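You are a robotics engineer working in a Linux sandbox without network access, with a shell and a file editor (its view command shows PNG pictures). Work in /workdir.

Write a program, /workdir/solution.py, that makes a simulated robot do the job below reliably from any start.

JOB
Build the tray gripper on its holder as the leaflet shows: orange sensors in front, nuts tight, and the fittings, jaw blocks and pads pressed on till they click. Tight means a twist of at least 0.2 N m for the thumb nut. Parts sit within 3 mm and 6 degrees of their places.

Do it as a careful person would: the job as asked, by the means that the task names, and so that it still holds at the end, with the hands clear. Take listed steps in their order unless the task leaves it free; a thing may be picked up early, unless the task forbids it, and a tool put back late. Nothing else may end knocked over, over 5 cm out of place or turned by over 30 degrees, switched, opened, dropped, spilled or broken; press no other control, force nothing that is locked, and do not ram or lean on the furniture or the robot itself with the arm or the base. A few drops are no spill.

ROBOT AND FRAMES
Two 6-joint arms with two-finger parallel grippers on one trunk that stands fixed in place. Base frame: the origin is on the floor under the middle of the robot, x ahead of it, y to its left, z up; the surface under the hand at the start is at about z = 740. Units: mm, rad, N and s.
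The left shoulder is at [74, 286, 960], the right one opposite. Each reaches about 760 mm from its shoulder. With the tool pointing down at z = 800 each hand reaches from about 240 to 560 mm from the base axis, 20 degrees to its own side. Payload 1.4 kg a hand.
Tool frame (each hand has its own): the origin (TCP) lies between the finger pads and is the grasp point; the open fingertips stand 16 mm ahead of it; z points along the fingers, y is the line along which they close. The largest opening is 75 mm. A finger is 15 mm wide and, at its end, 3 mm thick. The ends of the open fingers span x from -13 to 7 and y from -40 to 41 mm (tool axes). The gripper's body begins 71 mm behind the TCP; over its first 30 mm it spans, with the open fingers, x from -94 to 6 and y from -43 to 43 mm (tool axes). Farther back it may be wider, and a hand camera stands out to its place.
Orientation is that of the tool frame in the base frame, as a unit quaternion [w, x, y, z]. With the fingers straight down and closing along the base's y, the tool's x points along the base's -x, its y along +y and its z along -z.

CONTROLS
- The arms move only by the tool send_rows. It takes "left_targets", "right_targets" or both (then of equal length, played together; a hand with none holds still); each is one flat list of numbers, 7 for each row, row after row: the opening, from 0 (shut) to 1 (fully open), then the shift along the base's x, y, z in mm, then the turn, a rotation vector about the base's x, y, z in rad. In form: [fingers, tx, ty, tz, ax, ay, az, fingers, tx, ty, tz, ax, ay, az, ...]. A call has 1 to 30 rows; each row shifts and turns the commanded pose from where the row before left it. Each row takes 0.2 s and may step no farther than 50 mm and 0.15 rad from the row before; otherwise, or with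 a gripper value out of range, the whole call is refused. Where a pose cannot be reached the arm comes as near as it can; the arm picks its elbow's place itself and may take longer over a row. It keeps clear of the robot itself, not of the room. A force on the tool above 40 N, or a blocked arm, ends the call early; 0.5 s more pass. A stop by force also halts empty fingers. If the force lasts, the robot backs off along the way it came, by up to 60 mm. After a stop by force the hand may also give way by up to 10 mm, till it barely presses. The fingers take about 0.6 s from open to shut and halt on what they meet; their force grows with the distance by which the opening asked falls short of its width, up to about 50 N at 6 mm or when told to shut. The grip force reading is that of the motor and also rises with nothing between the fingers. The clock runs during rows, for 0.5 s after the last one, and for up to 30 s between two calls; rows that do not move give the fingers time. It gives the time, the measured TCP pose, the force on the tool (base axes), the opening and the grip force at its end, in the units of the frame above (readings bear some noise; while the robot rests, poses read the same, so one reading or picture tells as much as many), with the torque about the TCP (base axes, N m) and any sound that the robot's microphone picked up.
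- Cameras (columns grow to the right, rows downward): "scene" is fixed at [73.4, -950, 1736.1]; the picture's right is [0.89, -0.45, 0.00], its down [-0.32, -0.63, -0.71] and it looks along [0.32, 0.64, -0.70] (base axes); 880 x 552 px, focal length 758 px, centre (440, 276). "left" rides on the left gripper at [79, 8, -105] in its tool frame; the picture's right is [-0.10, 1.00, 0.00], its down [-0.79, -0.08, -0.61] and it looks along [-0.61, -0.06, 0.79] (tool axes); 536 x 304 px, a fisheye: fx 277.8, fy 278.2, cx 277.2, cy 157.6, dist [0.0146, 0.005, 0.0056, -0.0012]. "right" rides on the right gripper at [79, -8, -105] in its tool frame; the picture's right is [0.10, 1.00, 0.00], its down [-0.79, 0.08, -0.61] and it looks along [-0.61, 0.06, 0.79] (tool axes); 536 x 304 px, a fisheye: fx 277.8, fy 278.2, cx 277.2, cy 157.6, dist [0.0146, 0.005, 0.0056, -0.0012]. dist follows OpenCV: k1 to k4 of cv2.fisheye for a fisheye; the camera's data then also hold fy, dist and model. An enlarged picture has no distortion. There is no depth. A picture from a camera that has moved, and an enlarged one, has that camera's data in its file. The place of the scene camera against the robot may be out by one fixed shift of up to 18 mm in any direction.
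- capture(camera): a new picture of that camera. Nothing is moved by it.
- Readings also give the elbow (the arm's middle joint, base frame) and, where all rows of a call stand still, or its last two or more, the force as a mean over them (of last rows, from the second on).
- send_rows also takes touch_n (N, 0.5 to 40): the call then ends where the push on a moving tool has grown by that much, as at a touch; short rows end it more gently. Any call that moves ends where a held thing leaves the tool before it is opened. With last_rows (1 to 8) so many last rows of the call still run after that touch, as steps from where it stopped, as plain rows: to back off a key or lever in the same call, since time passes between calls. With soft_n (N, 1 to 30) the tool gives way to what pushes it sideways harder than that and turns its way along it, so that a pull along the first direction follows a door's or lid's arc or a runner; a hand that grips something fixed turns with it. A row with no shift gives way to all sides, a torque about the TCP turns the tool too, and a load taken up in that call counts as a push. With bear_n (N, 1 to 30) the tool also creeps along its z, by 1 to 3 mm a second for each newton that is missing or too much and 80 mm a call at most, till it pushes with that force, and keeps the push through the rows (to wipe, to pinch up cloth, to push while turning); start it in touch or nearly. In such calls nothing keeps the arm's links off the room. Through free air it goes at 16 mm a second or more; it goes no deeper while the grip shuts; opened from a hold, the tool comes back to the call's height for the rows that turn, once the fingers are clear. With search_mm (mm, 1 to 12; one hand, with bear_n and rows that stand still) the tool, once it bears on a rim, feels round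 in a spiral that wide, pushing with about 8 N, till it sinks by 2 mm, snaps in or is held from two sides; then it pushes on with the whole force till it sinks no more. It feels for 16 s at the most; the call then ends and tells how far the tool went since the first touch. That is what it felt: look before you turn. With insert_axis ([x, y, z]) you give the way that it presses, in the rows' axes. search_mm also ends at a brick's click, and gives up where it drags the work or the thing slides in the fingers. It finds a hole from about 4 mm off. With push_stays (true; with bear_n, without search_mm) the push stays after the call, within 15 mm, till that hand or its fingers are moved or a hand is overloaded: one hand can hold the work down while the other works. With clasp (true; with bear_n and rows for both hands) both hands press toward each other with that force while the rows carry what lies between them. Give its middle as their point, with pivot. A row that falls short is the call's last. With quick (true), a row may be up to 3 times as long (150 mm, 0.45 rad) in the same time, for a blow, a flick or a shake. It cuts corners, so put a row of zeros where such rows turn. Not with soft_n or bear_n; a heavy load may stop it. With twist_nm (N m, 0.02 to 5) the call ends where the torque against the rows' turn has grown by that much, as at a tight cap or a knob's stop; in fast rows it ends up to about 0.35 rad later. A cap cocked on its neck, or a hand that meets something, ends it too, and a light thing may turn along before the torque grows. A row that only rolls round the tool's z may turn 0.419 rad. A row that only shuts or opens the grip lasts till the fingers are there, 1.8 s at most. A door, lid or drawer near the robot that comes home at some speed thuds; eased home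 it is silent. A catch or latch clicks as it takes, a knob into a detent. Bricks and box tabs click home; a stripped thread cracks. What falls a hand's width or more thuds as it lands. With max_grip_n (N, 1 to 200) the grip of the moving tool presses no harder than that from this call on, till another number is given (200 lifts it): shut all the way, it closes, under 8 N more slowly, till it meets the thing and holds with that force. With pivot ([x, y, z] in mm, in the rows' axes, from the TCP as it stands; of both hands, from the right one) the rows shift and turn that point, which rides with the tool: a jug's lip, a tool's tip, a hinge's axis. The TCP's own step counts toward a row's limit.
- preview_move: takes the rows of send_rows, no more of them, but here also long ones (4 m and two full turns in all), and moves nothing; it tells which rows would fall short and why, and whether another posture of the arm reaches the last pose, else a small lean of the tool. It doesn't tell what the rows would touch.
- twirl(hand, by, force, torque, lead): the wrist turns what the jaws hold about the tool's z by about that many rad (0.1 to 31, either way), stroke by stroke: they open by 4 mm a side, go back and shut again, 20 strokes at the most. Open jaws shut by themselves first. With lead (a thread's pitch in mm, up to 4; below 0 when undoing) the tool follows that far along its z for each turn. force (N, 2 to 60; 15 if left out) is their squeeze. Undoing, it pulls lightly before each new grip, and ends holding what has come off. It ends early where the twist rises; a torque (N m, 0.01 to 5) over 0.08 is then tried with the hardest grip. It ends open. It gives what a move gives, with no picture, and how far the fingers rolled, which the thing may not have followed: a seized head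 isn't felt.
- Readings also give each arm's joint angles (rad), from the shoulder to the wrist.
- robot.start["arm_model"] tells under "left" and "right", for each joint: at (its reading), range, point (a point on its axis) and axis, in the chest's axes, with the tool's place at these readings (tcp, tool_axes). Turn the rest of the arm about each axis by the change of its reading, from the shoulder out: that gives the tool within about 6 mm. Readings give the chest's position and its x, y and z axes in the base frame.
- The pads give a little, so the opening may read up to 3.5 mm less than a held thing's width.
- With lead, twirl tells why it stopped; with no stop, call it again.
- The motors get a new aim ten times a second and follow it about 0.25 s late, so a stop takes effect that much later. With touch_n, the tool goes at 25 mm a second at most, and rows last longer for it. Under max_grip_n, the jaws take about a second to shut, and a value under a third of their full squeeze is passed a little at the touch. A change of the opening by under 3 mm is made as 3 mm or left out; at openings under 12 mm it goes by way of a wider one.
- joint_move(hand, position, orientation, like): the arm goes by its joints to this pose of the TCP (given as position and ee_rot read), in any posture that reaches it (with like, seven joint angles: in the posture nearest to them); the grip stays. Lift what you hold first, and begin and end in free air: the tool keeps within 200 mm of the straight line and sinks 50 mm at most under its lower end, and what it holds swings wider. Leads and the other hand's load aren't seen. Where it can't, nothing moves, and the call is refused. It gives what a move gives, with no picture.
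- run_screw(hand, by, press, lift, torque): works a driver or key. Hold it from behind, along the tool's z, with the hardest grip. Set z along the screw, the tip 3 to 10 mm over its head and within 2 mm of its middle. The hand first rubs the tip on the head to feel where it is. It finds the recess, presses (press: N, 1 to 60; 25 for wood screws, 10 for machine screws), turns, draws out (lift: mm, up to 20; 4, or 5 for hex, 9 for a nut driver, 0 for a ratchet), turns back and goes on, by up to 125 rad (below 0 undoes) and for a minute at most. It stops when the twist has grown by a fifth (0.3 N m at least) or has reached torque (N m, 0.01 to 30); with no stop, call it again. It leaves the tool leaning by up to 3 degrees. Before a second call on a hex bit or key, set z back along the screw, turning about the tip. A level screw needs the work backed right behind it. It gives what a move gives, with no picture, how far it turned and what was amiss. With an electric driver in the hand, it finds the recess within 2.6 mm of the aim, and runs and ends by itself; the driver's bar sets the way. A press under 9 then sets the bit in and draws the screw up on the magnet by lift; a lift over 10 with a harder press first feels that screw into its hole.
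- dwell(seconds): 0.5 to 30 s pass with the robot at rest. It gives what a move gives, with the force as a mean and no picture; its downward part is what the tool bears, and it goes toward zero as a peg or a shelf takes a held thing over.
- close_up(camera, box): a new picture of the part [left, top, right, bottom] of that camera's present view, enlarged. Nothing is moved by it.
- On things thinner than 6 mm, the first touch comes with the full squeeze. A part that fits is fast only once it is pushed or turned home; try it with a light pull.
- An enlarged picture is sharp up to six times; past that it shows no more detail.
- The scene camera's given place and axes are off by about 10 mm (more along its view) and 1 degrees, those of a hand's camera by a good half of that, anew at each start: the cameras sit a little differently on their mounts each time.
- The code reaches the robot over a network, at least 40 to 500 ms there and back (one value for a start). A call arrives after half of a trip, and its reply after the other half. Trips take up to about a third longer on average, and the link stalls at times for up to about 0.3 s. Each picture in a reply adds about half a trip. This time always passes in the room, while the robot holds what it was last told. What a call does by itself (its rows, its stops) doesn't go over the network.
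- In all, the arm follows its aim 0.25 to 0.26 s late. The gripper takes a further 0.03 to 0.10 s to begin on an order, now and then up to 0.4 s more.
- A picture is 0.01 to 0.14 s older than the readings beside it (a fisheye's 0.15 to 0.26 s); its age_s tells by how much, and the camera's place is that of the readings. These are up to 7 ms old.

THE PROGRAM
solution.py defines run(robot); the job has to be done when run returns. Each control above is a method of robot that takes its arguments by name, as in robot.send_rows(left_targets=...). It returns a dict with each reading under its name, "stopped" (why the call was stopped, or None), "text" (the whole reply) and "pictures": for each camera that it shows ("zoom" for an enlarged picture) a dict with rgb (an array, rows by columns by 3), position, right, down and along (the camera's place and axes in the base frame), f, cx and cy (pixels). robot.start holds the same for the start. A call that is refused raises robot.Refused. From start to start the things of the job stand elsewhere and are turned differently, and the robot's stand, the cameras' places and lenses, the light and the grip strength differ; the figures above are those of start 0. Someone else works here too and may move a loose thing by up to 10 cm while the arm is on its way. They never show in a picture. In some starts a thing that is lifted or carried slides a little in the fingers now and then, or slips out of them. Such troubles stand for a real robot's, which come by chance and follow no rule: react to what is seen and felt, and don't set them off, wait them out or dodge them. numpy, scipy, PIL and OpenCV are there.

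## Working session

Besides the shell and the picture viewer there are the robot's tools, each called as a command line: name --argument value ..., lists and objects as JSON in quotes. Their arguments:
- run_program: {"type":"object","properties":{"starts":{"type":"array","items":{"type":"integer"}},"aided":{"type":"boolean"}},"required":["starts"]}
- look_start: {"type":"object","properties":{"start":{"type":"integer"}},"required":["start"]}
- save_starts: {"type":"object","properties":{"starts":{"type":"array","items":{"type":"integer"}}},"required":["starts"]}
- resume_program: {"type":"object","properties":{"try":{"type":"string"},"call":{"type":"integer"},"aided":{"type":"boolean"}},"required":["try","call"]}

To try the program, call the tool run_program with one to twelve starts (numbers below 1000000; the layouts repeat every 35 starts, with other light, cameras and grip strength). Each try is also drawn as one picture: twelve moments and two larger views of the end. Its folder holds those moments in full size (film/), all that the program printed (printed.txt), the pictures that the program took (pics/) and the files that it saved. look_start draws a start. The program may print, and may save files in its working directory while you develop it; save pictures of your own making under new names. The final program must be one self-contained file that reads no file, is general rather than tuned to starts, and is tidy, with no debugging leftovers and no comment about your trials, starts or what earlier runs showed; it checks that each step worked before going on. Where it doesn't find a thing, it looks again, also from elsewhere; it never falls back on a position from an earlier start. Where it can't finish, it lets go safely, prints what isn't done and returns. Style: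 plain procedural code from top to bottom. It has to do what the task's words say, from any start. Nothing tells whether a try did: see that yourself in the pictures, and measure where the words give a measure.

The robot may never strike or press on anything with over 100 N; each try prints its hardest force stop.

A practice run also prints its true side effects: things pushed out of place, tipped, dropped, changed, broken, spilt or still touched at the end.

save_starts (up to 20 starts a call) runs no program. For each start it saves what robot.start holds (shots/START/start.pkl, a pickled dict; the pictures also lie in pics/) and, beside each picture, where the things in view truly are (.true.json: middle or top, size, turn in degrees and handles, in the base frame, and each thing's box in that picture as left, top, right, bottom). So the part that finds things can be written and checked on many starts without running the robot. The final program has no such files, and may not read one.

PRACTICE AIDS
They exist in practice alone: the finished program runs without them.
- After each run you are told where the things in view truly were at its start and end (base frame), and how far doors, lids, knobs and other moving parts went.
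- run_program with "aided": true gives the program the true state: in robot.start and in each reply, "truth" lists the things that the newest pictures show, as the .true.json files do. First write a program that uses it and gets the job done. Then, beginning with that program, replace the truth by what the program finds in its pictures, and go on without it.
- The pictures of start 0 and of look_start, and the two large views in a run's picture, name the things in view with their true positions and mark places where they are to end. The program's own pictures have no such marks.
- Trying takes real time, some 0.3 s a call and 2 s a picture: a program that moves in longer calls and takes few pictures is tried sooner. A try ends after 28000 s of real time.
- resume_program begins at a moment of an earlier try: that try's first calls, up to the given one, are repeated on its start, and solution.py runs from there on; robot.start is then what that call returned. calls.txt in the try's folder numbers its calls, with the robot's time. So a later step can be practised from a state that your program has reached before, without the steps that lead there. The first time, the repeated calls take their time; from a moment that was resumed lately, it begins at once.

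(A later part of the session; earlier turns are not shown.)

```bash
cd /workdir; cat src/25_parts.py src/30_arm.py src/40_filter.py
```

```text
# ---------------------------------------------------------------------------------- parts
# Every part goes in along its own -z. Per kind: how it can rest on the table, the colour that
# gives it away, its mass in kg, how many equal sides it has about z, how far it slides home,
# and where it is pinched: (point, closing axis, width, half sizes of the pinched face, cost).

def tipped(*degrees):
    return [about(Y, angle * DEG) for angle in degrees]


def rolled(*degrees):
    return [about(X, angle * DEG) for angle in degrees]


def level_pin(centre, side):
    """The frame of a lock pin whose knob starts at centre and points to that side."""
    return shift(centre) @ about(X, -side * np.pi / 2) @ shift(-25 * Z)


def end_to_end(size, half):
    return (0, 0, size / 2), Z, size, (half, half, 0), 6


ROUND = 24
KINDS = {
    "holder": dict(rests=tipped(0), colour=YELLOW),
    "rack": dict(rests=tipped(0), colour=ORANGE),
    "block": dict(rests=tipped(0), colour=RED),
    "leaflet": dict(rests=tipped(0), colour=LIGHT),
    "stand": dict(rests=tipped(0), colour=LIGHT),
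    "head": dict(rests=tipped(0, 90, -90, 180) + rolled(90), colour=LIGHT, mass=.7, sides=1, travel=45.5,
                 pinches=[((0, y, 20), X, 52, (0, 40, 11), abs(y) / 12) for y in (0, -45, 45)]
                 + [((0, y, 16), Z, 32, (24, 14, 0), 3) for y in (-52, 52)]),
    "adapter": dict(rests=tipped(0), colour=DARK, mass=.15, sides=1, travel=55.5,
                    pinches=[((0, y, 6), X, 52, (0, 25, 4), abs(y) / 20) for y in (0, -30, 30)]
                    + [((0, y, 4), X, 52, (0, 8, 4), 4) for y in (0, -46, 46)] + [((0, y, 5), Z, 10, (20, 7, 0), 6) for y in (-47, 47)]),
    "jaw": dict(rests=rolled(0, 90) + tipped(90), colour=BLUE, mass=.15, sides=2, travel=9, resists=4,
                pinches=[((x, 0, z), Y, 24, (14, 0, 12), abs(x) / 15) for x, z in ((0, 20), (-44, 16), (44, 16))]
                + [((x, 0, 16), Z, 32, (12, 11, 0), 1 + abs(x) / 15) for x in (0, -46, 46)]),
    "nut": dict(rests=tipped(0, 180, 90, 46), colour=YELLOW, mass=.03, sides=12, travel=13.5, resists=6, thread=6, play=(1, 1, 8),
                pinches=[((0, 0, 10), Y, 25.1, (3, 0, 5), 0), end_to_end(15, 7)]),
    "pad": dict(rests=rolled(0, 90) + tipped(90), colour=LIGHT, mass=.02, sides=2, travel=10, resists=4,
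                pinches=[((x, 0, 11), Y, 16, (12, 0, 7), abs(x) / 10) for x in (0, -24, 24)]
                + [((x, 0, 9.4), Z, 18.6, (12, 7, 0), 2) for x in (0, -24, 24)]),
    "buffer": dict(rests=tipped(0, 90, 75, 180), colour=DARK, mass=.01, sides=ROUND, travel=13,
                   pinches=[((0, 0, 22.5), Y, 16, (0, 0, 7), 0), ((0, 0, 6), Y, 8, (0, 0, 5), 8), end_to_end(33, 2.5)]),
    "sensor": dict(rests=tipped(92, 76, 0, 180), colour=ORANGE, mass=.02, sides=ROUND, travel=13,
                   pinches=[((0, 0, z), Y, 13, (0, 0, 9), (z - 29) / 30) for z in (29, 37)]
                   + [((0, 0, 6), Y, 8, (0, 0, 5), 8), end_to_end(47.3, 2.5)]),
    "fitting": dict(rests=tipped(90, 75, 0, 180), colour=BLUE, mass=.02, sides=ROUND, travel=12, resists=5,
                    pinches=[((0, 0, 28), Y, 14.9, (0, 0, 5.5), 0), ((0, 0, 6), Y, 8, (0, 0, 4.5), 8), end_to_end(34.3, 2.5)]),
    "pin": dict(rests=tipped(90, 80, 180), colour=RED, mass=.01, sides=ROUND, travel=25,
                pinches=[((0, 0, 33), Y, 14, (0, 0, 6.5), 0), ((0, 0, 12), Y, 5, (0, 0, 9), 8), end_to_end(41, 1.5)]),
    "plate": dict(rests=rolled(90), colour=LIGHT, mass=.07, sides=2, travel=20, play=(1.6, .5, .4),
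                  pinches=[((x, 0, 97), Y, 4, (14, 0, 11), abs(x) / 20) for x in (0, -18, 18)]
                  + [((x, 0, z), Y, 4, (3, 0, 12), 6) for x in (-27.6, 27.6) for z in (14, 55)] + [((0, 0, 13), Y, 4, (14, 0, 11), 6)]
                  + [((0, 0, z), X, 64, (0, 2, 20), 2) for z in (25, 60, 88)]
                  + [((x, 0, z), X, width, (0, 2, 12), 3 + abs(x) / 8) for x, width in ((0, 9.9), (-27.6, 8.8), (27.6, 8.8)) for z in (50, 66)]),
    "dowel": dict(rests=tipped(0, 90), colour=GREY, mass=.01, sides=ROUND, travel=12,
                  pinches=[((0, 0, z), Y, 8, (0, 0, 5.5), cost) for z, cost in ((24, 0), (6.6, 2))] + [end_to_end(30.6, 2.5)]),
}

# How a part may be set down on its way, and what the risk of that costs.
LAYOVERS = {kind: list(zip(rests, prices)) for kind, rests, prices in (
    ("head", tipped(0, 90, -90) + rolled(90), (0, 3, 3, 6)), ("adapter", tipped(0), (0,)),
    ("jaw", rolled(0, 90) + tipped(90), (0, 0, 3)), ("pad", rolled(0, 90) + tipped(90), (0, 0, 5)),
    ("nut", tipped(0, 90, 102), (0, 6, 8)), ("plate", rolled(90), (6,)), ("dowel", tipped(0, 90), (1, 6)),
    ("buffer", tipped(0, 90, 110), (1, 4, 9)), ("sensor", tipped(92), (3,)),
    ("fitting", tipped(90, 110), (3, 9)), ("pin", tipped(90, 110), (2, 9)))}

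# What the fixtures hold at first, in their own frames.
KIT = {
    "rack": [(kind, shift((x, y, z))) for kind, y, z in (("sensor", -24, 5), ("fitting", 24, 6)) for x in (-24, 24)],
    "stand": [("plate", shift((0, y, 4))) for y in (-22, 22)],
    "block": [("pin", level_pin((0, 30.8 * side, 23.7), side)) for side in (-1, 1)],
}
FIXTURES = ("holder", "rack", "block", "leaflet", "stand")
FILLED = {kind: shape(SHAPES[kind], *(moved(SHAPES[part], T) for part, T in KIT[kind])) for kind in KIT}

# The leaflet's steps: each part with its seat in the holder's frame (x to the back, y to the left),
# and the kind of thing that it sits on.
STEPS = (
    [("dowel", shift((15, y, 28)), "holder") for y in (-13, 13)]
    + [("adapter", shift((0, 0, 40)), "holder"), ("head", shift((0, 0, 50)), "holder")]
    + [("nut", shift((0, y, 82)), "holder") for y in (-42, 42)]
    + [("fitting", shift((-6, y, 70)), "head") for y in (-14, 14)]
    + [("jaw", shift((0, y, 82)), "head") for y in (-75, 75)]
    + [("buffer", shift((47, y, 101)), "jaw") for y in (-75, 75)]
    + [("sensor", shift((-47, y, 101)), "jaw") for y in (-75, 75)]
    + [("plate", shift((0, y, 94)), "jaw") for y in (-75, 75)]
    + [("pin", level_pin((0, 87 * side, 104), side), "jaw") for side in (-1, 1)]
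    + [("pad", shift((0, y, 194)), "plate") for y in (-75, 75)])

CLICKING = ("fitting", "jaw", "pad")
PRESSES = (15, 21, 27, 33)  # the forces by which they are pressed on, one after the other
PITCH = 1.  # of the studs' thread

# Half turns after which a part looks much the same.
FLIPS = {"head": (Z,), "adapter": (X, Y, Z), "jaw": (X,), "pad": (X,), "plate": (X,)}


def resting(kind, R, x=0., y=0.):
    """The frame of a thing that lies on the table, turned by R, with its middle over x, y."""
    body = SHAPES[kind]
    middle = R[:3, :3] @ (body["middle"] * (kind not in FIXTURES))
    lowest = 0 if kind in FIXTURES else (body["corners"] @ R[2, :3]).min()
    return frame(R[:3, :3], (x - middle[0], y - middle[1], TABLE - lowest))


# ---------------------------------------------------------------------------------- the arms
# Joint values: swing, upper arm from the vertical, elbow bend, wrist pitch, side tilt, roll.

BASE = {"left": np.array([60., 300., 960.]), "right": np.array([60., -300., 960.])}
UPPER_ARM, FOREARM, WRIST_LINK, FOREARM_KINK = 264., 252.3, 74., .2402
WRIST = np.array([-43.7, 0., -166.3])  # in the tool frame
LOWEST = np.array([-1.9, -.9, .2, -1.47, -1.45, -1.99])
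HIGHEST = np.array([1.9, 1.9, 2.65, 1.47, 1.45, 1.99])
STIFFNESS = np.array([350, 520, 320, 28, 25, 15]) * 1e3  # N mm per rad

# An idle arm waits here, out of the way, with its camera on the holder.
PARKED = {"left": np.array([.82, -.15, 1.72, 1.28, -.87, 1.2]), "right": np.array([-.82, -.15, 1.72, 1.28, .87, -1.2])}


def joints_for(hand, T, bias=0.):
    """The joint values of tool frames, and how far their readings keep from the limits (below 0: out of reach)."""
    w, z = apply(T, WRIST) - BASE[hand], T[..., :3, 2]
    swing = np.arctan2(w[..., 1], w[..., 0])
    out = np.stack([np.cos(swing), np.sin(swing), 0 * swing], axis=-1)
    side = np.cross(Z, out)
    lean = (z * side).sum(-1)
    pitch = np.arctan2((z * out).sum(-1), z[..., 2]) % (2 * np.pi)
    r = (w * out).sum(-1) - 20 - WRIST_LINK * np.sin(pitch)
    h = w[..., 2] - WRIST_LINK * np.cos(pitch)
    cosine = (r * r + h * h - UPPER_ARM ** 2 - FOREARM ** 2) / (2 * UPPER_ARM * FOREARM)
    bend = np.arccos(np.clip(cosine, -1, 1))
    upper = np.arctan2(r, h) - np.arctan2(FOREARM * np.sin(bend), UPPER_ARM + FOREARM * np.cos(bend))
    level = side - z * lean[..., None]
    roll = np.arctan2((level * T[..., :3, 0]).sum(-1), (level * T[..., :3, 1]).sum(-1))
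    q = np.stack([swing, upper, bend, pitch - upper - bend - FOREARM_KINK, np.arcsin(np.clip(lean, -1, 1)), roll], axis=-1)
    return q, np.minimum(q - bias - LOWEST, HIGHEST - q + bias).min(-1)


def skeleton(hand, q):
    """The tool frames of joint values, with a point on each joint's axis and the axes."""
    swing, upper, bend, wrist, lean, roll = (q[..., i, None] for i in range(6))
    out = np.cos(swing) * X + np.sin(swing) * Y
    side = np.cross(Z, out)
    link = [np.sin(a) * out + np.cos(a) * Z for a in (upper, upper + bend, upper + bend + FOREARM_KINK + wrist)]
    shoulder = BASE[hand] + 20 * out
    elbow = shoulder + UPPER_ARM * link[0]
    cuff = elbow + FOREARM * link[1]
    centre = cuff + WRIST_LINK * link[2]
    z = np.cos(lean) * link[2] + np.sin(lean) * side
    level = np.cos(lean) * side - np.sin(lean) * link[2]
    y = np.cos(roll) * level + np.sin(roll) * np.cross(z, level)
    R = np.stack([np.cross(y, z), y, z], axis=-1)
    points = np.stack([BASE[hand] + 0 * out, shoulder, elbow, cuff, centre, centre], axis=-2)
    axes = np.stack([Z + 0 * out, side, side, side, np.cross(link[2], side), z], axis=-2)
    return frame(R, centre - R @ WRIST), points, axes


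def gravity_torques(T, points, axes, load):
    """The torque of the links' weight and of the load (kg) on each joint, in N m."""
    masses = (((points[1] + points[2]) / 2, 1.4, 2), ((points[2] + points[3]) / 2, 1., 3), (points[3], .45, 4),
              (points[4], .4, 5), (apply(T, (-40, 0, -100)), .9, 6), (T[:3, 3], load, 6))
    return sum((np.cross(p - points, -Z) * axes).sum(1) * mass * 9.81e-3 * (np.arange(6) < joints) for p, mass, joints in masses)


# ---------------------------------------------------------------------------------- the estimate
# world["x"] and world["P"] are the mean and covariance of all errors. An arm has, per joint, an
# offset, a give under weight, a play by direction and a wobble that changes as it moves. A thing
# (a camera too) has a small twist on its frame, which is given in the frame of what it is on.
# world["unseen"] tells how easily a missing thing could have been overlooked at each point of
# TABLE_GRID, and world["green"] how much more often than not the table's top was seen there.

TABLE_GRID = np.stack(np.meshgrid(np.arange(190, 811, 20.), np.arange(-640, 641, 20.), [TABLE + 9]), axis=-1).reshape(-1, 3)
WOBBLE = np.array([.05, .05, .06, .15, .15, .15]) * DEG
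ARM_MEAN = np.r_[np.zeros(6), 0, .03, .02, .6, .3, .3, -.08, -.02, -.02, -.03, -.05, -.03, np.zeros(6)] * DEG
ARM_SIGMA = np.r_[np.r_[.8, .6, .6, 2, 2, 2, 0, .05, .06, .4, .5, .5, .05, .04, .04, .1, .1, .1] * DEG, WOBBLE]


def new_errors(mean, covariance):
    """Adds entries to the estimate and gives their slice."""
    n = len(world["x"])
    world["x"] = np.r_[world["x"], mean]
    world["P"] = np.pad(world["P"], (0, len(mean)))
    world["P"][n:, n:] = covariance
    return slice(n, len(world["x"]))


def new_thing(kind):
    return {"kind": kind, "at": new_errors(np.zeros(6), np.eye(6)), "on": None, "base": np.eye(4),
            "known": False, "done": False, "last": None, "misses": 0}


def locate_hand(arm, read):
    """The true tool frame for a reading, and how it changes with the estimate."""
    _, points, axes = skeleton(arm["name"], joints_for(arm["name"], read)[0])
    load = KINDS[arm["holds"]["kind"]]["mass"] if arm["holds"] else 0
    factors = np.array([np.ones(6), gravity_torques(read, points, axes, load), arm["lag"], np.ones(6)])
    errors = (world["x"][arm["at"]].reshape(4, 6) * factors).sum(0)
    T, J = np.eye(4), np.zeros((6, len(world["x"])))
    J[:, arm["at"]] = np.tile(np.c_[np.cross(points, axes), axes].T, 4) * factors.ravel()
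    for point, axis, error in zip(points, axes, errors):
        R = turn(axis * error)
        T = T @ frame(R, point - R @ point)
    return T @ read, J


def locate(thing):
    """The frame of an arm's tool or of a thing in the base frame, and how it changes with the estimate."""
    if thing is None:
        return np.eye(4), np.zeros((6, len(world["x"])))
    if thing["kind"] == "hand":
        return locate_hand(thing, thing["read"])
    T, J = locate(thing["on"])
    T = T @ thing["base"] @ twist(world["x"][thing["at"]])
    J[:, thing["at"]] += adjoint(T)
    return T, J


def pose(thing):
    return locate(thing)[0]


def middle(thing):
    return apply(pose(thing), SHAPES[thing["kind"]]["middle"])


def relation(thing, other):
    """The frame of a thing in that of another, and how it changes (as a twist of the thing)."""
    (T, J), (U, K) = locate(thing), locate(other)
    return inverse(U) @ T, adjoint(inverse(T)) @ (J - K)


def reading_for(arm, T):
    """What the arm reads when its tool truly is at T."""
    read = T
    for _ in range(4):
        read = read @ inverse(locate_hand(arm, read)[0]) @ T
    return read


def put(thing, on, base, covariance):
    """Gives a thing a new place and forgets the old one."""
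    at = thing["at"]
    thing.update(on=on, base=base, known=True)
    world["x"][at], world["P"][at], world["P"][:, at] = 0, 0, 0
    world["P"][at, at] = covariance


def attach(thing, on, spin=np.eye(4)):
    """Lets a thing ride on something else, from where it is; spin moves its frame within its own symmetry."""
    base, H = relation(thing, on)
    A = np.eye(len(world["x"]))
    A[thing["at"]] = adjoint(inverse(spin)) @ H
    world["P"] = A @ world["P"] @ A.T
    world["x"][thing["at"]] = 0
    thing.update(on=on, base=base @ spin)


def forget(thing):
    """Gives up a thing's place. It is most likely to be found near there."""
    thing.update(last=middle(thing), known=False, on=None, misses=0)
    world["unseen"] = np.ones(len(TABLE_GRID))


def loosen(thing, covariance):
    world["P"][thing["at"], thing["at"]] += covariance


def play(thing, along, around, point=None):
    """A covariance for a thing that shifts and turns about its middle, with the axes of the base frame."""
    A = adjoint(frame(pose(thing)[:3, :3].T, SHAPES[thing["kind"]]["middle"] if point is None else point))
    return without_spin(thing["kind"], A @ spread(np.zeros(3), along, around) @ A.T)


def without_spin(kind, covariance):
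    keep = np.r_[np.ones(5), 1e-2 if KINDS[kind].get("sides") == ROUND else 1]
    return covariance * np.outer(keep, keep)


def wobble_of(arm):
    return slice(arm["at"].stop - 6, arm["at"].stop)


def shake(arm, amount, extra=0.):
    """After a move of that many rad, part of the wobble is new."""
    at, kept = wobble_of(arm), np.exp(-amount / .6)
    world["x"][at] *= kept
    world["P"][at] *= kept
    world["P"][:, at] *= kept
    world["P"][at, at] += np.diag(WOBBLE ** 2) * (1 - kept ** 2 + extra)


def correct(measure, weight, pull=0.):
    """Takes in a measurement: measure() gives values h and their change; they cost h.weight.h / 2 - pull.h."""
    x, P = world["x"].copy(), world["P"]
    for _ in range(3):
        h, H = measure()
        gain = P @ H.T @ np.linalg.inv(np.eye(len(h)) + weight @ H @ P @ H.T)
        world["x"] = x + gain @ (pull - weight @ (h - H @ (world["x"] - x)))
    P = P - gain @ weight @ (H @ P)
    world["P"] = (P + P.T) / 2


def correct_relation(thing, other, T, weight, pull=0.):
    """Takes in that a thing is at T in the frame of another, in the directions that have weight."""
    def measure():
        U, H = relation(thing, other)
        return untwist(inverse(T) @ U), H
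    correct(measure, weight, pull)


def within_table(points):
    """How far points are inside the table's edges, seen from above."""
    lines = ConvexHull(TABLE_GRID[world["green"] > 0, :2]).equations
    return -(points[..., :2] @ lines[:, :2].T + lines[:, 2]).max(-1)


def other_arm(arm):
    return world[HANDS[arm["name"] == "left"]]


def things(*kinds):
    return [t for t in world["things"] if t["known"] and (not kinds or t["kind"] in kinds)]


def loose_things():
    return [t for t in things() if t["on"] is None and t["kind"] not in FIXTURES]


def bodies(but=()):
    """The shapes and frames of all that stands about."""
    return [(SHAPES[t["kind"]], pose(t)) for t in things() if not any(t is b for b in but)] + [(SHELF, np.eye(4))]
```

```bash
cd /workdir; cat src/50_vision.py src/55_fallen.py
```

```text
# ---------------------------------------------------------------------------------- pictures

def project(pic, points):
    """The pixels of points in the camera's frame."""
    xy, z = points[..., :2], points[..., 2:]
    if "dist" not in pic:
        return xy / np.maximum(z, 1) * pic["f"] + pic["centre"]
    r = length(xy)[..., None] + 1e-9
    angle = np.arctan2(r, z)
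    return xy / r * angle * np.polyval([*pic["dist"][::-1], 1], angle * angle) * pic["f"] + pic["centre"]


def rays(pic, pixels):
    """The directions, in the camera's frame, in which pixels look."""
    xy = (pixels - pic["centre"]) / pic["f"]
    if "dist" not in pic:
        return unit(np.c_[xy, np.ones(len(xy))])
    r = angle = length(xy) + 1e-9
    for _ in range(4):
        angle = r / np.polyval([*pic["dist"][::-1], 1], angle * angle)
    return np.c_[xy * (np.sin(angle) / r)[:, None], np.cos(angle)]


def lens_of(data):
    lens = {"f": np.array([data["f"], data.get("fy", data["f"])]), "centre": np.array([data["cx"], data["cy"]]) - .5,
            "size": np.array(data["rgb"].shape[1::-1])}
    return {**lens, "dist": np.array(data["dist"])} if data.get("model") == "fisheye" else lens


def camera_frame(data):
    return square_frame(np.array([data["right"], data["down"], data["along"]]).T, data["position"])


def colour_maps(arm, rgb):
    """Which pixels have which colour, judged against the table's green."""
    logs = np.log(cv2.GaussianBlur(rgb, (0, 0), 1.) + 4)
    a, b, level = logs[..., 0] - logs[..., 1], logs[..., 2] - logs[..., 1], logs.mean(2)
    table = (np.abs(a - arm["green"][0]) < .09) & (np.abs(b - arm["green"][1]) < .09) & (level > 3.4)
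    if table.mean() > .08:
        arm["green"] = np.array([np.median(values[table]) for values in (a, b, level)])
    a, b, level = a - arm["green"][0] - .24, b - arm["green"][1] - .14, level - arm["green"][2]
    dull = (np.abs(a) < .3) & (np.abs(b) < .33)
    grey = dull & (a > -.14)
    dark = dull & (level < -.55) & ((a > -.14) | (level < -1.))
    return np.stack([(np.abs(a + .24) < .1) & (np.abs(b + .14) < .14) & ~dark, grey, dark, grey & (level > -.5),
                     (b > .2) & (a < -.1) | (b > .35), (b < -.45) & (a < .45), (b < -.4) & (a > .33),
                     (a > .5) & (b > -.45)], axis=-1).astype(np.float32)


def edge_maps(smooth):
    """How surely an edge runs through each pixel, for eight directions."""
    gx, gy = (cv2.Sobel(smooth, cv2.CV_32F, *order) / 8 for order in ((1, 0), (0, 1)))
    xx, xy, yy = ((p * q).sum(2) for p, q in ((gx, gx), (gx, gy), (gy, gy)))
    noise = float(np.sqrt(np.median((xx + yy)[::4, ::4])))
    across = [np.sqrt(np.abs(xx * c * c + xy * (2 * c * s) + yy * s * s))
              for k in range(8) for c, s in [(float(np.cos(k * np.pi / 8)), float(np.sin(k * np.pi / 8)))]]
    sure = np.stack([np.maximum(across[k] - 1.5 * across[k - 4] - noise, 0) for k in range(8)], axis=-1)
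    return sure / (sure + 2), noise


def coarser(edges, colours):
    """Maps of edges and colours at full size and halved five times."""
    maps = {"edges": [edges], "colours": [colours]}
    for _ in range(5):
        maps["edges"].append(cv2.GaussianBlur(cv2.dilate(maps["edges"][-1], np.ones((3, 3)))[::2, ::2], (3, 3), .7))
        maps["colours"].append(cv2.pyrDown(maps["colours"][-1]))
    return maps


def read_picture(arm, data):
    """Prepares a picture of an arm's camera, and takes over the arm's reading from it."""
    arm["read"] = camera_frame(data) @ inverse(arm["camera"]["base"])
    rgb = np.asarray(data["rgb"], np.float32)
    smooth = cv2.GaussianBlur(16 * np.sqrt(rgb + 4), (0, 0), .8)
    edges, noise = edge_maps(smooth)
    return {**lens_of(data), **coarser(edges, colour_maps(arm, rgb)), "arm": arm, "smooth": smooth, "noise": noise,
            "hand": hand_shape(arm["gap"]), "other hand": hand_shape(other_arm(arm)["gap"])}


def inside(pic, pixels, border=3):
    return ((pixels > border) & (pixels < pic["size"] - 1 - border)).all(-1)


def look_up(maps, level, pixels, channels):
    values = maps[level]
    column, row = (np.clip(pixels[..., i] / 2 ** level + .5, 0, values.shape[1 - i] - 1).astype(int) for i in (0, 1))
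    return values[row, column, channels]


def unblocked(eye, points, blockers, shrink=.3):
    """What share of the way from the eye to each point is free."""
    share = np.ones(len(points))
    for body, T in blockers:
        start, way = apply(inverse(T), eye), (points - eye) @ T[:3, :3]
        t = np.clip(way @ (body["middle"] - start) / (way * way).sum(1), 0, share)
        near = np.flatnonzero(length(start + t[:, None] * way - body["middle"]) < body["radius"] - shrink)
        for planes in body["planes"] if len(near) else ():
            rate = way[near] @ planes[:, :3].T + 1e-9
            t = -(planes[:, :3] @ start + planes[:, 3] + shrink) / rate
            enter, leave = np.where(rate < 0, t, 0).max(1).clip(0), np.where(rate > 0, t, 1).min(1)
            share[near] = np.minimum(share[near], np.where(enter < leave, enter, 1))
    return share


def hidden(eye, points, blockers, shrink=.3):
    """Which points cannot be seen from the eye."""
    return unblocked(eye, points, blockers, shrink) < 1


def outline(body, eye):
    """The edge points of a shape that face the eye, with their directions."""
    edges = body["edges"]
    sight = unit(eye - edges[:, :3])
    rows = [edges[np.maximum((sight * edges[:, 6:9]).sum(1), (sight * edges[:, 9:]).sum(1)) > .1, :6]]
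    for foot, top, radius in ((r[:3], r[3:6], r[6]) for r in body["rods"]):
        axis, count = unit(top - foot), int(np.clip(length(top - foot) / 1.5, 3, 14))
        away = eye - foot - axis * ((eye - foot) @ axis)
        cosine = radius / length(away)
        for side in (-1, 1) if length(away) > .2 * length(eye - foot) and cosine < 1 else ():
            out = cosine * unit(away) + side * np.sqrt(1 - cosine ** 2) * np.cross(axis, unit(away))
            points = foot + radius * out + np.outer((np.arange(count) + .5) / count, top - foot)
            rows.append(np.c_[points, np.tile(axis, (count, 1))])
    rows = np.vstack(rows)
    return rows[:, :3], rows[:, 3:]


def coloured(body, up):
    """The patches of a shape that have a known colour when that direction is up."""
    patches = body["patches"].copy()
    patches[(patches[:, 6] == METAL) & (patches[:, 3:6] @ up > .9), 6] = GREY
    return patches[patches[:, 6] < METAL]


def hands_in(pic):
    return [(pic["hand"], pose(pic["arm"])), (pic["other hand"], pose(other_arm(pic["arm"])))]


def in_view(pic, body, C, blockers):
    """The edge points (with directions) and the patches of a shape, at C from the camera, that the picture shows."""
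    camera = pose(pic["arm"]["camera"])
    T, eye = camera @ C, inverse(C)[:3, 3]
    points, directions = outline(body, eye)
    patches = coloured(body, T[2, :3])
    patches = patches[(unit(eye - patches[:, :3]) * patches[:, 3:6]).sum(1) > .2]
    every = np.vstack([points, patches[:, :3]])
    seen = inside(pic, project(pic, apply(C, every))) & (apply(C, every)[:, 2] > 10)
    seen[seen] = ~hidden(camera[:3, 3], apply(T, every[seen]), blockers + [(body, T)])
    if body is not pic["hand"]:
        seen[seen] = ~hidden(camera[:3, 3], apply(T, every[seen]), hands_in(pic), -.7)
    return points[seen[:len(points)]], directions[seen[:len(points)]], patches[seen[len(points):]]


def image_edges(pic, C, points, directions):
    """The pixels of edge points, their normals, and how the pixels move with a twist of the thing."""
    pixels = project(pic, apply(C, points))
    slopes = np.stack([project(pic, apply(C, points + .01 * e)) - pixels for e in (X, Y, Z)], axis=-1) / .01
    along = unit((slopes @ directions[:, :, None])[..., 0])
    moves = np.concatenate([slopes, np.cross(points[:, None], slopes)], axis=-1)
    return pixels, along[:, ::-1] * [-1, 1], moves


def turns_of(normals):
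    """Which of the eight edge maps goes with each normal."""
    return np.round(np.arctan2(normals[:, 1], normals[:, 0]) * 8 / np.pi).astype(int) % 8


def search(pic, C, covariance, points, directions, patches):
    """The twist at which edges and colours agree best, found by a swarm that narrows step by step,
    and over how many pixels it was sought."""
    random = world["random"]
    keep = random.permutation(len(points))[:110]
    points, directions, patches = points[keep], directions[keep], patches[random.permutation(len(patches))[:50]]
    _, normals, moves = image_edges(pic, C, points, directions)
    stiffness, prior = np.einsum("nij,nik->jk", moves, moves) / len(points), np.linalg.inv(covariance)
    scale = reach = np.sqrt(np.trace(stiffness @ covariance))
    every, turns, colours = np.vstack([points, patches[:, :3]]), turns_of(normals), patches[:, 6].astype(int)
    swarm = 1.4 * random.standard_normal((900, 6)) @ np.linalg.cholesky(covariance).T
    swarm[:300] *= random.random((300, 1))
    while True:
        scale *= .55
        level = int(np.clip(np.log2(scale / 1.3), 0, 5))
        pixels = project(pic, apply(C @ twist(swarm), every))
        score = look_up(pic["edges"], level, pixels[:, :len(points)], turns).mean(1) - .002 * (swarm @ prior * swarm).sum(1)
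        if len(patches):
            score += .6 * look_up(pic["colours"], max(level - 1, 0), pixels[:, len(points):], colours).sum(1) / (len(patches) + 2)
        best = swarm[np.argsort(-score)[:25]]
        if scale < 1.2:
            return best[0], reach
        jitter = np.linalg.cholesky(np.linalg.inv(2 * prior + stiffness / (.4 * scale) ** 2))
        swarm = np.vstack([best, best[(25 * random.random(275) ** 2).astype(int)] + random.standard_normal((275, 6)) @ jitter.T])


def edge_peaks(pic, pixels, normals, reach):
    """Where, along each normal, the picture has edges, and how strong they are."""
    steps = np.arange(-reach - 1, reach + 1.01, .5)
    profile = 0
    for aside in (-1.5, 0, 1.5):
        at = (pixels[:, None] + steps[:, None] * normals[:, None] + aside * normals[:, None, ::-1] * [1, -1]).astype(np.float32)
        profile = profile + cv2.remap(pic["smooth"], at[..., 0], at[..., 1], cv2.INTER_CUBIC, borderMode=cv2.BORDER_REPLICATE) / 3
    slope = length(profile[:, 2:] - profile[:, :-2])
    before, here, after = slope[:, :-2], slope[:, 1:-1], slope[:, 2:]
    peak = (here >= before) & (here > after) & (here > .8 + 1.5 * pic["noise"])
    return steps[2:-2] + .25 * (before - after) / np.minimum(before - 2 * here + after, -1e-6), np.where(peak, np.minimum(here, 20), 0)


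def match(pic, body, start, covariance, blockers):
    """Fits a shape to a picture, from the frame start in the camera's. None if too little of it is in view."""
    view = in_view(pic, body, start, blockers)
    if len(view[0]) < 12:
        return None
    covariance = covariance + spread(body["middle"], .1, .1)
    change, reach = search(pic, start, covariance, *view)
    C = start @ twist(change)
    points, directions, patches = in_view(pic, body, C, blockers)
    if len(points) < 12:
        return None
    distance = length(apply(C, points.mean(0)))
    blur = max(.55, .12 * pic["f"][0] / distance)
    prior, rows = np.linalg.inv(4 * covariance), np.arange(len(points))
    for width in (3 * blur, 2 * blur, 1.3 * blur, blur):
        pixels, normals, moves = image_edges(pic, C, points, directions)
        offsets, strengths = edge_peaks(pic, pixels, normals, np.ceil(2.5 * width))
        J, step, so_far = np.einsum("ni,nij->nj", normals, moves), np.zeros(6), untwist(inverse(start) @ C)
        for _ in range(3):
            chosen = (strengths / (1 + ((offsets - (J @ step)[:, None]) / width) ** 2)).argmax(1)
            found, offset = strengths[rows, chosen] > 0, offsets[rows, chosen]
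            weights = found / (1 + ((offset - J @ step) / width) ** 2) ** 2 / (2 * blur) ** 2
            weight = J.T @ (J * weights[:, None])
            step = np.linalg.solve(weight + prior, J.T @ (weights * offset) - prior @ so_far)
        C = C @ twist(step)
    hits = found & (np.abs(offset - J @ step) < 1.5 * blur)
    agree = look_up(pic["colours"], 0, project(pic, apply(C, patches[:, :3])), patches[:, 6].astype(int))

    # The shape itself is not exact, which limits what one picture can tell.
    size, slack = np.sqrt(points.var(0).sum()), .06 + .25 * distance / pic["f"][0]
    sight = unit(inverse(C)[:3, 3] - points.mean(0))
    floor = spread(points.mean(0), slack, 1.5 * slack / size / DEG)
    floor[:3, :3] += np.outer(sight, sight) * (distance * slack / size) ** 2
    damping = np.linalg.inv(np.eye(6) + weight @ floor)
    weight, pull = damping @ weight, damping @ (J.T @ (weights * (offset - J @ step)))
    off = pull + weight @ untwist(inverse(start) @ C)
    surprise = off @ np.linalg.pinv(weight + weight @ covariance @ weight, 1e-9, True) @ off
    return {"C": C, "weight": (weight + weight.T) / 2, "pull": pull, "surprise": surprise, "count": len(points),
            "edges": hits.mean(), "colours": (agree.sum() + 1) / (len(agree) + 1), "reach": reach,
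            "scale": distance / pic["f"][0]}


def convincing(fit, edges=.5):
    """Whether a fit finds well over that share of its edges: the more so, the wider it was sought.
    Where nearly all edges are there, glare may hide the colours."""
    if fit is None or fit["count"] * (fit["edges"] - .3) < 5:
        return False
    sure = fit["count"] * (fit["edges"] - .75)
    return (fit["count"] * (fit["edges"] - edges) > 2 * np.log2(max(fit["reach"] / 2, 1))
            and (sure > 14 or fit["colours"] > (.35 if sure > 4 else .6)))


def merit(fit, T=np.eye(4)):
    """How well a fit of a thing at T explains the picture; upright is the more likely."""
    return fit["count"] * (fit["edges"] - .5) + 15 * fit["colours"] + 3 * T[2, 2] if fit else -np.inf


def try_fit(pic, thing, at=slice(0), doubt=np.zeros((0, 0))):
    """Fits a thing where it is thought to be; doubt is a further covariance of the errors at."""
    C, H = relation(thing, pic["arm"]["camera"])
    return match(pic, SHAPES[thing["kind"]], C, H @ world["P"] @ H.T + H[:, at] @ doubt @ H[:, at].T, bodies(but=[thing]))


def accept(pic, thing, fit):
    correct_relation(thing, pic["arm"]["camera"], fit["C"], fit["weight"], fit["pull"])
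    thing["seen"] = world["pictures"]


def observe(pic, thing, doubts=(), at=None, edges=.5):
    """Takes in what a picture shows of a thing, even if its place (or the errors at) changed by one of these covariances."""
    fit, at, change = try_fit(pic, thing), at or thing["at"], 0.
    for doubt in doubts:
        plausible = convincing(fit, edges) and fit["surprise"] < 14
        if plausible and fit["edges"] > .85:
            break
        other = try_fit(pic, thing, at, doubt)
        if convincing(other, edges) and (merit(other) - merit(fit)) / (2 + .04 * other["count"]) > (1 if plausible else -1):
            fit, change = other, doubt
    if not convincing(fit, edges) or fit["surprise"] > 30:
        return False
    world["P"][at, at] += change
< truncated lines 287-381 >
...else GREY
    seeds = points[(colours == KINDS[kind]["colour"]) & (normals[:, 2] > -.1)]
    count = int(np.clip(2 * area, 600, 2500))
    seeds = seeds[random.integers(len(seeds), size=count)]
    yaws = about(Z, random.uniform(-1, 1, count) * (.3 if kind == "leaflet" else np.pi))
    targets = table_points(pic, pixels[random.integers(len(pixels), size=count)], seeds[:, 2] - TABLE)
    places = shift(targets) @ yaws @ shift(-seeds)
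    keep = random.permutation(np.flatnonzero(normals[:, 2] > -.1))[:70]
    view = inverse(pose(pic["arm"]["camera"])) @ places
    spots = apply(view, points[keep])
    facing = (unit(spots) * (normals[keep] @ np.swapaxes(view[:, :3, :3], 1, 2))).sum(-1) < -.2
    at = project(pic, spots)
    known = (look_up([free[..., None]], 0, at, 0) > 0) & inside(pic, at)
    agree = np.where(known, look_up(pic["colours"], 0, at, colours[keep]), .5)
    share = (agree * facing).sum(1) / (facing.sum(1) + .2)
    return places[share.argmax()] @ base, share.max()


def stands_alone(pic, body, T, free):
    """The share of green round a thing's outline, as far as nothing known is there."""
    corners = project(pic, apply(inverse(pose(pic["arm"]["camera"])) @ T, body["corners"]))
    mask = np.zeros_like(free)
    cv2.fillConvexPoly(mask, cv2.convexHull(corners.round().astype(np.int32)), 1)
    around = (cv2.dilate(mask, np.ones((13, 13))) - cv2.dilate(mask, np.ones((5, 5)))) * (free > 0)
    return (pic["colours"][0][..., GREEN] * around).sum() / (around.sum() + 1e-9)


def has_room(pic, kind, T):
    """Whether a part at T is mostly within the picture and runs through nothing else."""
    points = apply(inverse(pose(pic["arm"]["camera"])) @ T, SHAPES[kind]["edges"][:, :3])
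    return inside(pic, project(pic, points)).mean() > .55 and room_for(kind, T, bodies()) > -4


def try_place(pic, thing, T, reach):
    """Fits a thing that may rest on the table within reach of T."""
    body = FILLED.get(thing["kind"], SHAPES[thing["kind"]])
    put(thing, None, T, np.eye(6))
    put(thing, None, T, play(thing, (60, 60, .3), (.3, .3, 12)))
    C, H = relation(thing, pic["arm"]["camera"])
    sight = unit(inverse(C)[:3, 3] - body["middle"])
    across = np.c_[np.eye(3) - np.outer(sight, sight), np.zeros((3, 3))] @ adjoint(shift(-body["middle"])) / reach
    covariance = np.linalg.inv(np.linalg.inv(H @ world["P"] @ H.T + 1e-9 * np.eye(6)) + across.T @ across)
    fit = match(pic, body, C, covariance, bodies(but=[thing]))
    thing["known"] = False
    if fit:
        level = np.c_[T[:2, :3], np.zeros((2, 3))]
        fit["pinned"] = np.linalg.eigvalsh(level @ fit["weight"] @ level.T)[0] > .1
        fit["T"] = T
    return fit


def settle(pic, thing, fit):
    """Makes a fit from try_place the thing's place."""
    put(thing, None, fit["T"], np.eye(6))
    loose = thing["kind"] not in FIXTURES
    put(thing, None, fit["T"], play(thing, (60, 60, .3 if loose else .1), (.3, .3, 30) if loose else (.05, .05, 30)))
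    accept(pic, thing, fit)
    attach(thing, None)
    for kind, T in KIT.get(thing["kind"], ()):
        part = next(t for t in world["things"] if t["kind"] == kind and not t["known"])
        sigma = {"plate": ((.4, .4, .1), (1.5, .3, .3)), "pin": ((.3, .3, .5), (1.2, .7, 0))}.get(kind, ((.25, .25, .1), (.7, .7, 0)))
        put(part, thing, T, spread(KINDS[kind]["travel"] / 2 * Z, *sigma))


def turn_over(pic, thing):
    """Changes a part's frame by a half turn if the picture is the better explained by that. Tells whether it did."""
    body, C = SHAPES[thing["kind"]], relation(thing, pic["arm"]["camera"])[0]
    flips = [np.eye(4)] + [shift(body["middle"]) @ about(axis, np.pi) @ shift(-body["middle"]) for axis in FLIPS.get(thing["kind"], ())]
    if len(flips) == 1:
        return False
    merits = [merit(match(pic, body, C @ F, spread(body["middle"], .4, .3), bodies(but=[thing])), pose(thing) @ F) for F in flips]
    best = np.argmax(merits - 4. * (np.arange(len(flips)) > 0))
    attach(thing, thing["on"], flips[best])
    return best > 0


def identify(pic, thing, pixels, area, free):
    """The best way in which a spot can be that thing, or None."""
    kind, fits = thing["kind"], []
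    body = FILLED.get(kind, SHAPES[kind])
    for rest in KINDS[kind]["rests"]:
        T, share = guess(pic, kind, rest, pixels, area, free)
        centre = apply(T, body["middle"] * (kind not in FIXTURES))
        for yaw in {"stand": (0, 90), "holder": (0, 180), "rack": (0, 180)}.get(kind, (0,)) if share > .65 else ():
            fits.append(try_place(pic, thing, shift(centre) @ about(Z, yaw * DEG) @ shift(-centre) @ T, 2 + .06 * body["radius"]))
    camera = pose(pic["arm"]["camera"])
    fits = [fit for fit in fits if convincing(fit) and fit["edges"] > (.85 if kind == "leaflet" else .72 - world["lenience"] / 2)
            and fit["colours"] > .7 and fit["pinned"]
            and (kind in FIXTURES or has_room(pic, kind, camera @ fit["C"]) and stands_alone(pic, body, camera @ fit["C"], free) > .6)]
    return max(fits, key=lambda fit: merit(fit, fit["T"]), default=None)


SPOT_AREAS = {"holder": (200, 3e3), "rack": (20, 2e3), "block": (30, 600), "leaflet": (4e3, 1e6), "stand": (3e3, 4e4),
              "head": (1200, 3e4), "adapter": (2500, 3e4), "jaw": (700, 2e4), "nut": (200, 3e3), "pad": (400, 1.5e4),
              "buffer": (100, 1e3), "sensor": (60, 800), "fitting": (25, 400), "pin": (70, 600), "plate": (1500, 2e4),
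              "dowel": (8, 400)}


def recognise(pic, kinds):
    """Looks in a picture for the things of these kinds whose place is not known. Gives the open pixels that are left."""
    free = open_pixels(pic)
    for kind in kinds:
        colour = pic["colours"][0][..., KINDS[kind]["colour"]] > 0
        tried = np.zeros(free.shape, bool)
        while thing := next((t for t in world["things"] if t["kind"] == kind and not t["known"]), None):
            low, high = SPOT_AREAS[kind]
            spot = next(((p, a) for p, a in blobs(pic, colour & ~tried & (free > 1)) if low < a < high), None)
            if spot is None:
                break
            fit = identify(pic, thing, *spot, free)
            if fit:
                settle(pic, thing, fit)
                turn_over(pic, thing)
                free = open_pixels(pic)
            else:
                tried[tuple(spot[0].astype(int).T[::-1])] = True
    return free


# ---------------------------------------------------------------------------------- finding parts that fell

def what_is_new(pic):
    """The picture without the edges of all that is known, and with the distance of the known scene in each pixel."""
    camera, (width, height) = pose(pic["arm"]["camera"]), pic["size"]
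    eye, points = camera[:3, 3], table_points(pic, pixel_grid(pic))
    busy = hands_in(pic) + [(SHAPES["leaflet"], pose(t)) for t in things("leaflet")] + [(SHELF, np.eye(4))]
    share = unblocked(eye, points, bodies() + hands_in(pic))
    known = unblocked(eye, points, busy, -2.5) < np.minimum(share + 1e-3, 1)
    depth = share * length(points - eye)
    known |= (depth > 550) | (within_table(eye + share[:, None] * (points - eye)) < -10)
    edges = pic["edges"][0] * (1 - cv2.dilate(full_size(pic, known), np.ones((5, 5))))[..., None]
    for thing in things():
        C = inverse(camera) @ pose(thing)
        points, directions, _ = in_view(pic, SHAPES[thing["kind"]], C, bodies(but=[thing]))
        if len(points):
            strokes = project(pic, apply(C, np.stack([points - 3.5 * directions, points + 3.5 * directions], axis=1)))
            turns, kept = turns_of(image_edges(pic, C, points, directions)[1]), np.ones((8, height, width), np.uint8)
            thickness = int(3 + 2.5 * pic["f"][0] / length(apply(C, points.mean(0))))
            for k in range(8):
                cv2.polylines(kept[k], strokes[(turns - k + 1) % 8 < 3].round().astype(np.int32), False, 0, thickness)
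            edges *= kept.transpose(1, 2, 0)
    return {**pic, **coarser(edges, pic["colours"][0]), "depth": [full_size(pic, depth)[..., None]]}


def attitudes(kind):
    """Many turns in which a part may lie after a fall, most of them near a way in which it can rest."""
    random, rests = world["random"], np.array(KINDS[kind]["rests"])
    count = 500 if KINDS[kind]["sides"] > 2 else 1500
    tilts = frame(turn(random.normal(size=(count, 3)) * random.choice([.05, .2, .5, 1.5], (count, 1))))
    return about(Z, random.uniform(0, 2 * np.pi, count)) @ tilts @ rests[random.integers(len(rests), size=count)]


def lay_on_edges(new, kind, attitude, ways, floors, turns):
    """Lays a part, turned like that, so that its outline runs through an edge pixel, for each of these pixels (its ray,
    the point of the known scene behind it and its edge's turn). Gives the best score, with its frame."""
    body, random, camera = SHAPES[kind], world["random"], pose(new["arm"]["camera"])
    eye, T = camera[:3, 3], resting(kind, attitude, *floors[:, :2].mean(0))
    points, directions = outline(body, apply(inverse(T), eye))
    keep, patches = random.permutation(len(points))[:60], coloured(body, T[2, :3])
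    patches = random.permutation(patches[(unit(apply(inverse(T), eye) - patches[:, :3]) * patches[:, 3:6]).sum(1) > .2])[:25]
    wanted = turns_of(image_edges(new, inverse(camera) @ T, points[keep], directions[keep])[1])
    every = apply(T, np.vstack([points[keep], patches[:, :3]]))
    chosen = every[((wanted == turns[:, None]) + random.random((len(turns), len(keep)))).argmax(1)]
    heights = chosen[:, 2] + (floors[:, 2] - TABLE) * (random.random(len(turns)) < .7)
    moves = eye + ways * ((heights - eye[2]) / np.minimum(ways[:, 2], -.05))[:, None] - chosen
    seen = apply(inverse(camera), every + moves[:, None])
    pixels, n = project(new, seen), len(keep)
    shown = inside(new, pixels) & (length(seen) < look_up(new["depth"], 0, pixels, 0) + 3)
    level = int(np.clip(np.log2(.08 * body["radius"] * new["f"][0] / length(seen[:, 0]).mean()), 0, 4))
    edges = np.where(shown[:, :n], look_up(new["edges"], level, pixels[:, :n], wanted), .15)
    colours = np.where(shown[:, n:], look_up(new["colours"], max(level - 1, 0), pixels[:, n:], patches[:, 6].astype(int)), .4)
    scores = edges.mean(1) + .4 * (colours.sum(1) + 1) / (len(patches) + 2)
    return scores.max(), shift(moves[scores.argmax()]) @ T


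def cast_about(new, kind):
    """Different frames at which a part would explain the new edges of a picture."""
    body, random, camera = SHAPES[kind], world["random"], pose(new["arm"]["camera"])
    strength, tinged = new["edges"][0].max(2), cv2.dilate(new["colours"][0][..., KINDS[kind]["colour"]], np.ones((7, 7)))
    odds = (strength ** 2 * (strength > .15) * (1 + 8 * tinged)).ravel().astype(float) + 1e-12
    rows, columns = np.unravel_index(random.choice(len(odds), 4000, p=odds / odds.sum()), strength.shape)
    ways = rays(new, np.c_[columns, rows]) @ camera[:3, :3].T
    floors, turns = camera[:3, 3] + ways * new["depth"][0][rows, columns], new["edges"][0][rows, columns].argmax(1)
    guesses, found = [], []
    for attitude in attitudes(kind):
        near = random.choice(np.argsort(length(floors - random.choice(floors)))[:random.integers(200, 4000)], 200)
        guesses.append(lay_on_edges(new, kind, attitude, ways[near], floors[near], turns[near]))
    for _, T in sorted(guesses, key=lambda guess: -guess[0]):
        if len(found) < 24 and all(length(apply(T - U, body["middle"])) > .3 * body["radius"] or T[:3, 2] @ U[:3, 2] < .96 for U in found):
            found.append(T)
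    return found


def room_for(kind, T, obstacles):
    """How far a part at the frames T keeps from the table and the obstacles."""
    return clearance(apply(T, np.vstack([SHAPES[kind]["edges"][:, :3], SHAPES[kind]["patches"][:, :3]])), 0., obstacles, 20)


def support(kind, fit, sight):
    """Adds to a fit the frame near it, along the line of sight, at which the part touches something or sticks
    in a fixture's hole, and how far off that is."""
    for fixture in things(*KIT):
        for home in (pose(fixture) @ T for part, T in KIT[fixture["kind"]] if part == kind):
            tip = inverse(home) @ fit["T"]
            if -3 < tip[2, 3] < KINDS[kind]["travel"] - 1.5 and length(tip[:2, 3]) < (12 if kind == "plate" else 5) and tip[2, 2] > .9:
                return fit.update(on=fixture, off=0.)
    slides = np.arange(-12., 12.5)
    frames = shift(np.outer(slides, sight)) @ fit["T"]
    firm, every = (room_for(kind, frames, obstacles) for obstacles in (bodies(but=loose_things()), bodies()))
    off = np.abs(slides) + 3 * (np.maximum(-firm - .5, 0) + np.maximum(every - .5, 0))
    fit.update(on=None, off=off.min(), T=frames[off.argmin()])


def fallen_fits(pic, kind, starts):
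    """Fits of a part that may lie anyhow in a picture, at these frames or at others, the best first."""
    body, new, camera = SHAPES[kind], what_is_new(pic), pose(pic["arm"]["camera"])
    homes = [pose(fixture) @ T @ shift(share * KINDS[kind]["travel"] * Z)
             for fixture in things(*KIT) for part, T in KIT[fixture["kind"]] if part == kind for share in (0, .6)]
    fits = []
    for T in starts + homes + cast_about(new, kind):
        fit = match(new, body, inverse(camera) @ T, spread(body["middle"], .15 * body["radius"], 10), bodies())
        if fit and fit["edges"] > .4 and (fit := match(new, body, fit["C"], spread(body["middle"], .04 * body["radius"], 3), bodies())):
            pixels, normals, _ = image_edges(pic, fit["C"], *in_view(pic, body, fit["C"], bodies())[:2])
            fit.update(T=camera @ fit["C"], new=(look_up(new["edges"], 1, pixels, turns_of(normals)) > .25).sum() / (len(pixels) + 1))
            support(kind, fit, unit(apply(fit["T"], body["middle"]) - camera[:3, 3]))
            fits.append(fit)
    fits = [f for f in fits if f["count"] > 20 and min(f["edges"], f["colours"] + .2, f["new"] + .1) > .6 and f["off"] < 25]
    return sorted(fits, key=lambda fit: .3 * fit["off"] / fit["scale"] - merit(fit) - 20 * fit["new"])


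def find_fallen(pic, thing, starts):
    """Looks in a close-up for a part that may lie anyhow, and takes in its place. Tells whether it is there."""
    kind = thing["kind"]
    for fit in fallen_fits(pic, kind, starts):
        edges, new = fit["edges"] + world["lenience"], fit["new"] + world["lenience"]
        if (min(edges, new) > .72 and fit["count"] * (edges - .62) > 8 and fit["off"] < 8 + 6 * fit["scale"]
                and (fit["colours"] > .7 or fit["count"] * (edges - .75) > 14)):
            put(thing, None, fit["T"], np.eye(6))
            put(thing, None, fit["T"], play(thing, (10, 10, 3 if fit["on"] else 1), 12))
            accept(pic, thing, fit)
            attach(thing, fit["on"])
            turn_over(pic, thing)
            for other in loose_things():
                if other is not thing and room_for(kind, pose(thing), [(SHAPES[other["kind"]], pose(other))]) < -5:
                    forget(other)
            return True
    return False
```

```bash
cd /workdir; sed -n 280,385p src/50_vision.py
```

```text
            break
        other = try_fit(pic, thing, at, doubt)
        if convincing(other, edges) and (merit(other) - merit(fit)) / (2 + .04 * other["count"]) > (1 if plausible else -1):
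            fit, change = other, doubt
    if not convincing(fit, edges) or fit["surprise"] > 30:
        return False
    world["P"][at, at] += change
    accept(pic, thing, fit)
    return True


def observe_fingers(pic):
    """The fingers in the picture tell how the camera sits on the hand."""
    arm = pic["arm"]
    C, H = relation(arm, arm["camera"])
    load = [(SHAPES[arm["holds"]["kind"]], pose(arm["holds"]))] if arm["holds"] else []
    fit = match(pic, pic["hand"], C, H @ world["P"] @ H.T, load)
    if not convincing(fit, .6):
        return False
    accept(pic, arm, fit)
    return True


def take_bearings(pic, but=()):
    """Takes in the things that stand firm in a picture, the largest first."""
    view, count = inverse(pose(pic["arm"]["camera"])), 0
    for thing in sorted(things(), key=lambda t: (t["kind"] not in FIXTURES, -SHAPES[t["kind"]]["radius"])):
        body = SHAPES[thing["kind"]]
        if thing["kind"] == "leaflet" or any(thing is b for b in but) or thing["on"] and thing["on"]["kind"] == "hand":
            continue
        corners = apply(view @ pose(thing), body["edges"][::4, :3])
        large = body["radius"] * pic["f"][0] / length(corners.mean(0)) > 30
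        if count < 5 and large and (inside(pic, project(pic, corners)) & (corners[:, 2] > 10)).mean() > .25:
            count += observe(pic, thing, [] if count else [np.diag(16 * WOBBLE ** 2)], wobble_of(pic["arm"]), .63)
    return count


# ---------------------------------------------------------------------------------- finding things

def forget_the_gone(pic):
    """Gives up the places of loose parts where the picture shows the bare table instead."""
    for thing in loose_things():
        C = relation(thing, pic["arm"]["camera"])[0]
        patches = in_view(pic, SHAPES[thing["kind"]], C, bodies(but=[thing]))[2]
        green = look_up(pic["colours"], 0, project(pic, apply(C, patches[:, :3])), GREEN)
        if thing.get("seen") != world["pictures"] and length(C[:3, 3]) < 400 and green.sum() > 2 + .45 * len(green):
            forget(thing)


def table_points(pic, pixels, height=0.):
    """Where the rays of pixels meet a level at that height over the table."""
    camera = pose(pic["arm"]["camera"])
    way = rays(pic, pixels) @ camera[:3, :3].T
    return camera[:3, 3] + way * ((TABLE + height - camera[2, 3]) / np.minimum(way[:, 2], -.05))[:, None]


def note_table(pic):
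    """Takes in where a whole view shows the table's top."""
    camera, points = pose(pic["arm"]["camera"]), TABLE_GRID * [1, 1, 0] + TABLE * Z
    pixels = project(pic, apply(inverse(camera), points))
    shown = inside(pic, pixels) & (length(points - camera[:3, 3]) < 650) & ~hidden(camera[:3, 3], points, bodies() + hands_in(pic))
    world["green"] += shown * (2 * look_up(pic["colours"], 0, pixels, GREEN) - 1)


def pixel_grid(pic):
    """Every fourth pixel of every fourth row."""
    return np.stack(np.meshgrid(*(np.arange(1.5, size, 4.) for size in pic["size"])), axis=-1).reshape(-1, 2)


def full_size(pic, values):
    """A map of all pixels from the values at pixel_grid."""
    values = values.reshape(-1, len(np.arange(1.5, pic["size"][0], 4.))).astype(np.float32)
    return cv2.resize(values, tuple(map(int, pic["size"])), interpolation=cv2.INTER_NEAREST)


def open_pixels(pic):
    """A mask of the pixels in which no known thing shows (1), and which also lie on the table nearby (2)."""
    points, eye = table_points(pic, pixel_grid(pic)), pose(pic["arm"]["camera"])[:3, 3]
    free = ~(hidden(eye, points, bodies(), -3.) | hidden(eye, points, hands_in(pic), -2.))
    free = cv2.erode(full_size(pic, free * (1 + (length(points - eye) < 600))), np.ones((3, 3))).astype(np.uint8)
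    green, top = cv2.erode((pic["colours"][0][..., GREEN] > 0).astype(np.uint8), np.ones((5, 5))), np.ones_like(free)
    if green.any():
        cv2.fillConvexPoly(top, cv2.convexHull(cv2.findNonZero(green)), 2)
    return np.minimum(free, top)


def blobs(pic, mask):
    """The connected spots of a mask, largest first: their pixels and their area on the table."""
    count, labels, stats, centres = cv2.connectedComponentsWithStats(mask.astype(np.uint8))
    scales = length(table_points(pic, centres, 15) - pose(pic["arm"]["camera"])[:3, 3]) / pic["f"][0]
    areas = stats[:, 4] * scales ** 2
    return [(np.argwhere(labels == i)[:, ::-1].astype(float), areas[i])
            for i in np.argsort(-areas) if i and stats[i, 4] >= 6 and areas[i] > 8]


def guess(pic, kind, rest, pixels, area, free):
    """Lays a thing on a spot in many ways, and gives the frame whose colours agree best, with their share."""
    body, random = FILLED.get(kind, SHAPES[kind]), world["random"]
    base = resting(kind, rest)
    patches = coloured(body, base[2, :3])
    points, normals, colours = apply(base, patches[:, :3]), patches[:, 3:6] @ base[:3, :3].T, patches[:, 6].astype(int)
    colours[(colours == GREY) & (kind != "holder")] = KINDS[kind]["colour"] if kind in ("head", "plate") else GREY
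    seeds = points[(colours == KINDS[kind]["colour"]) & (normals[:, 2] > -.1)]
    count = int(np.clip(2 * area, 600, 2500))
    seeds = seeds[random.integers(len(seeds), size=count)]
    yaws = about(Z, random.uniform(-1, 1, count) * (.3 if kind == "leaflet" else np.pi))
```

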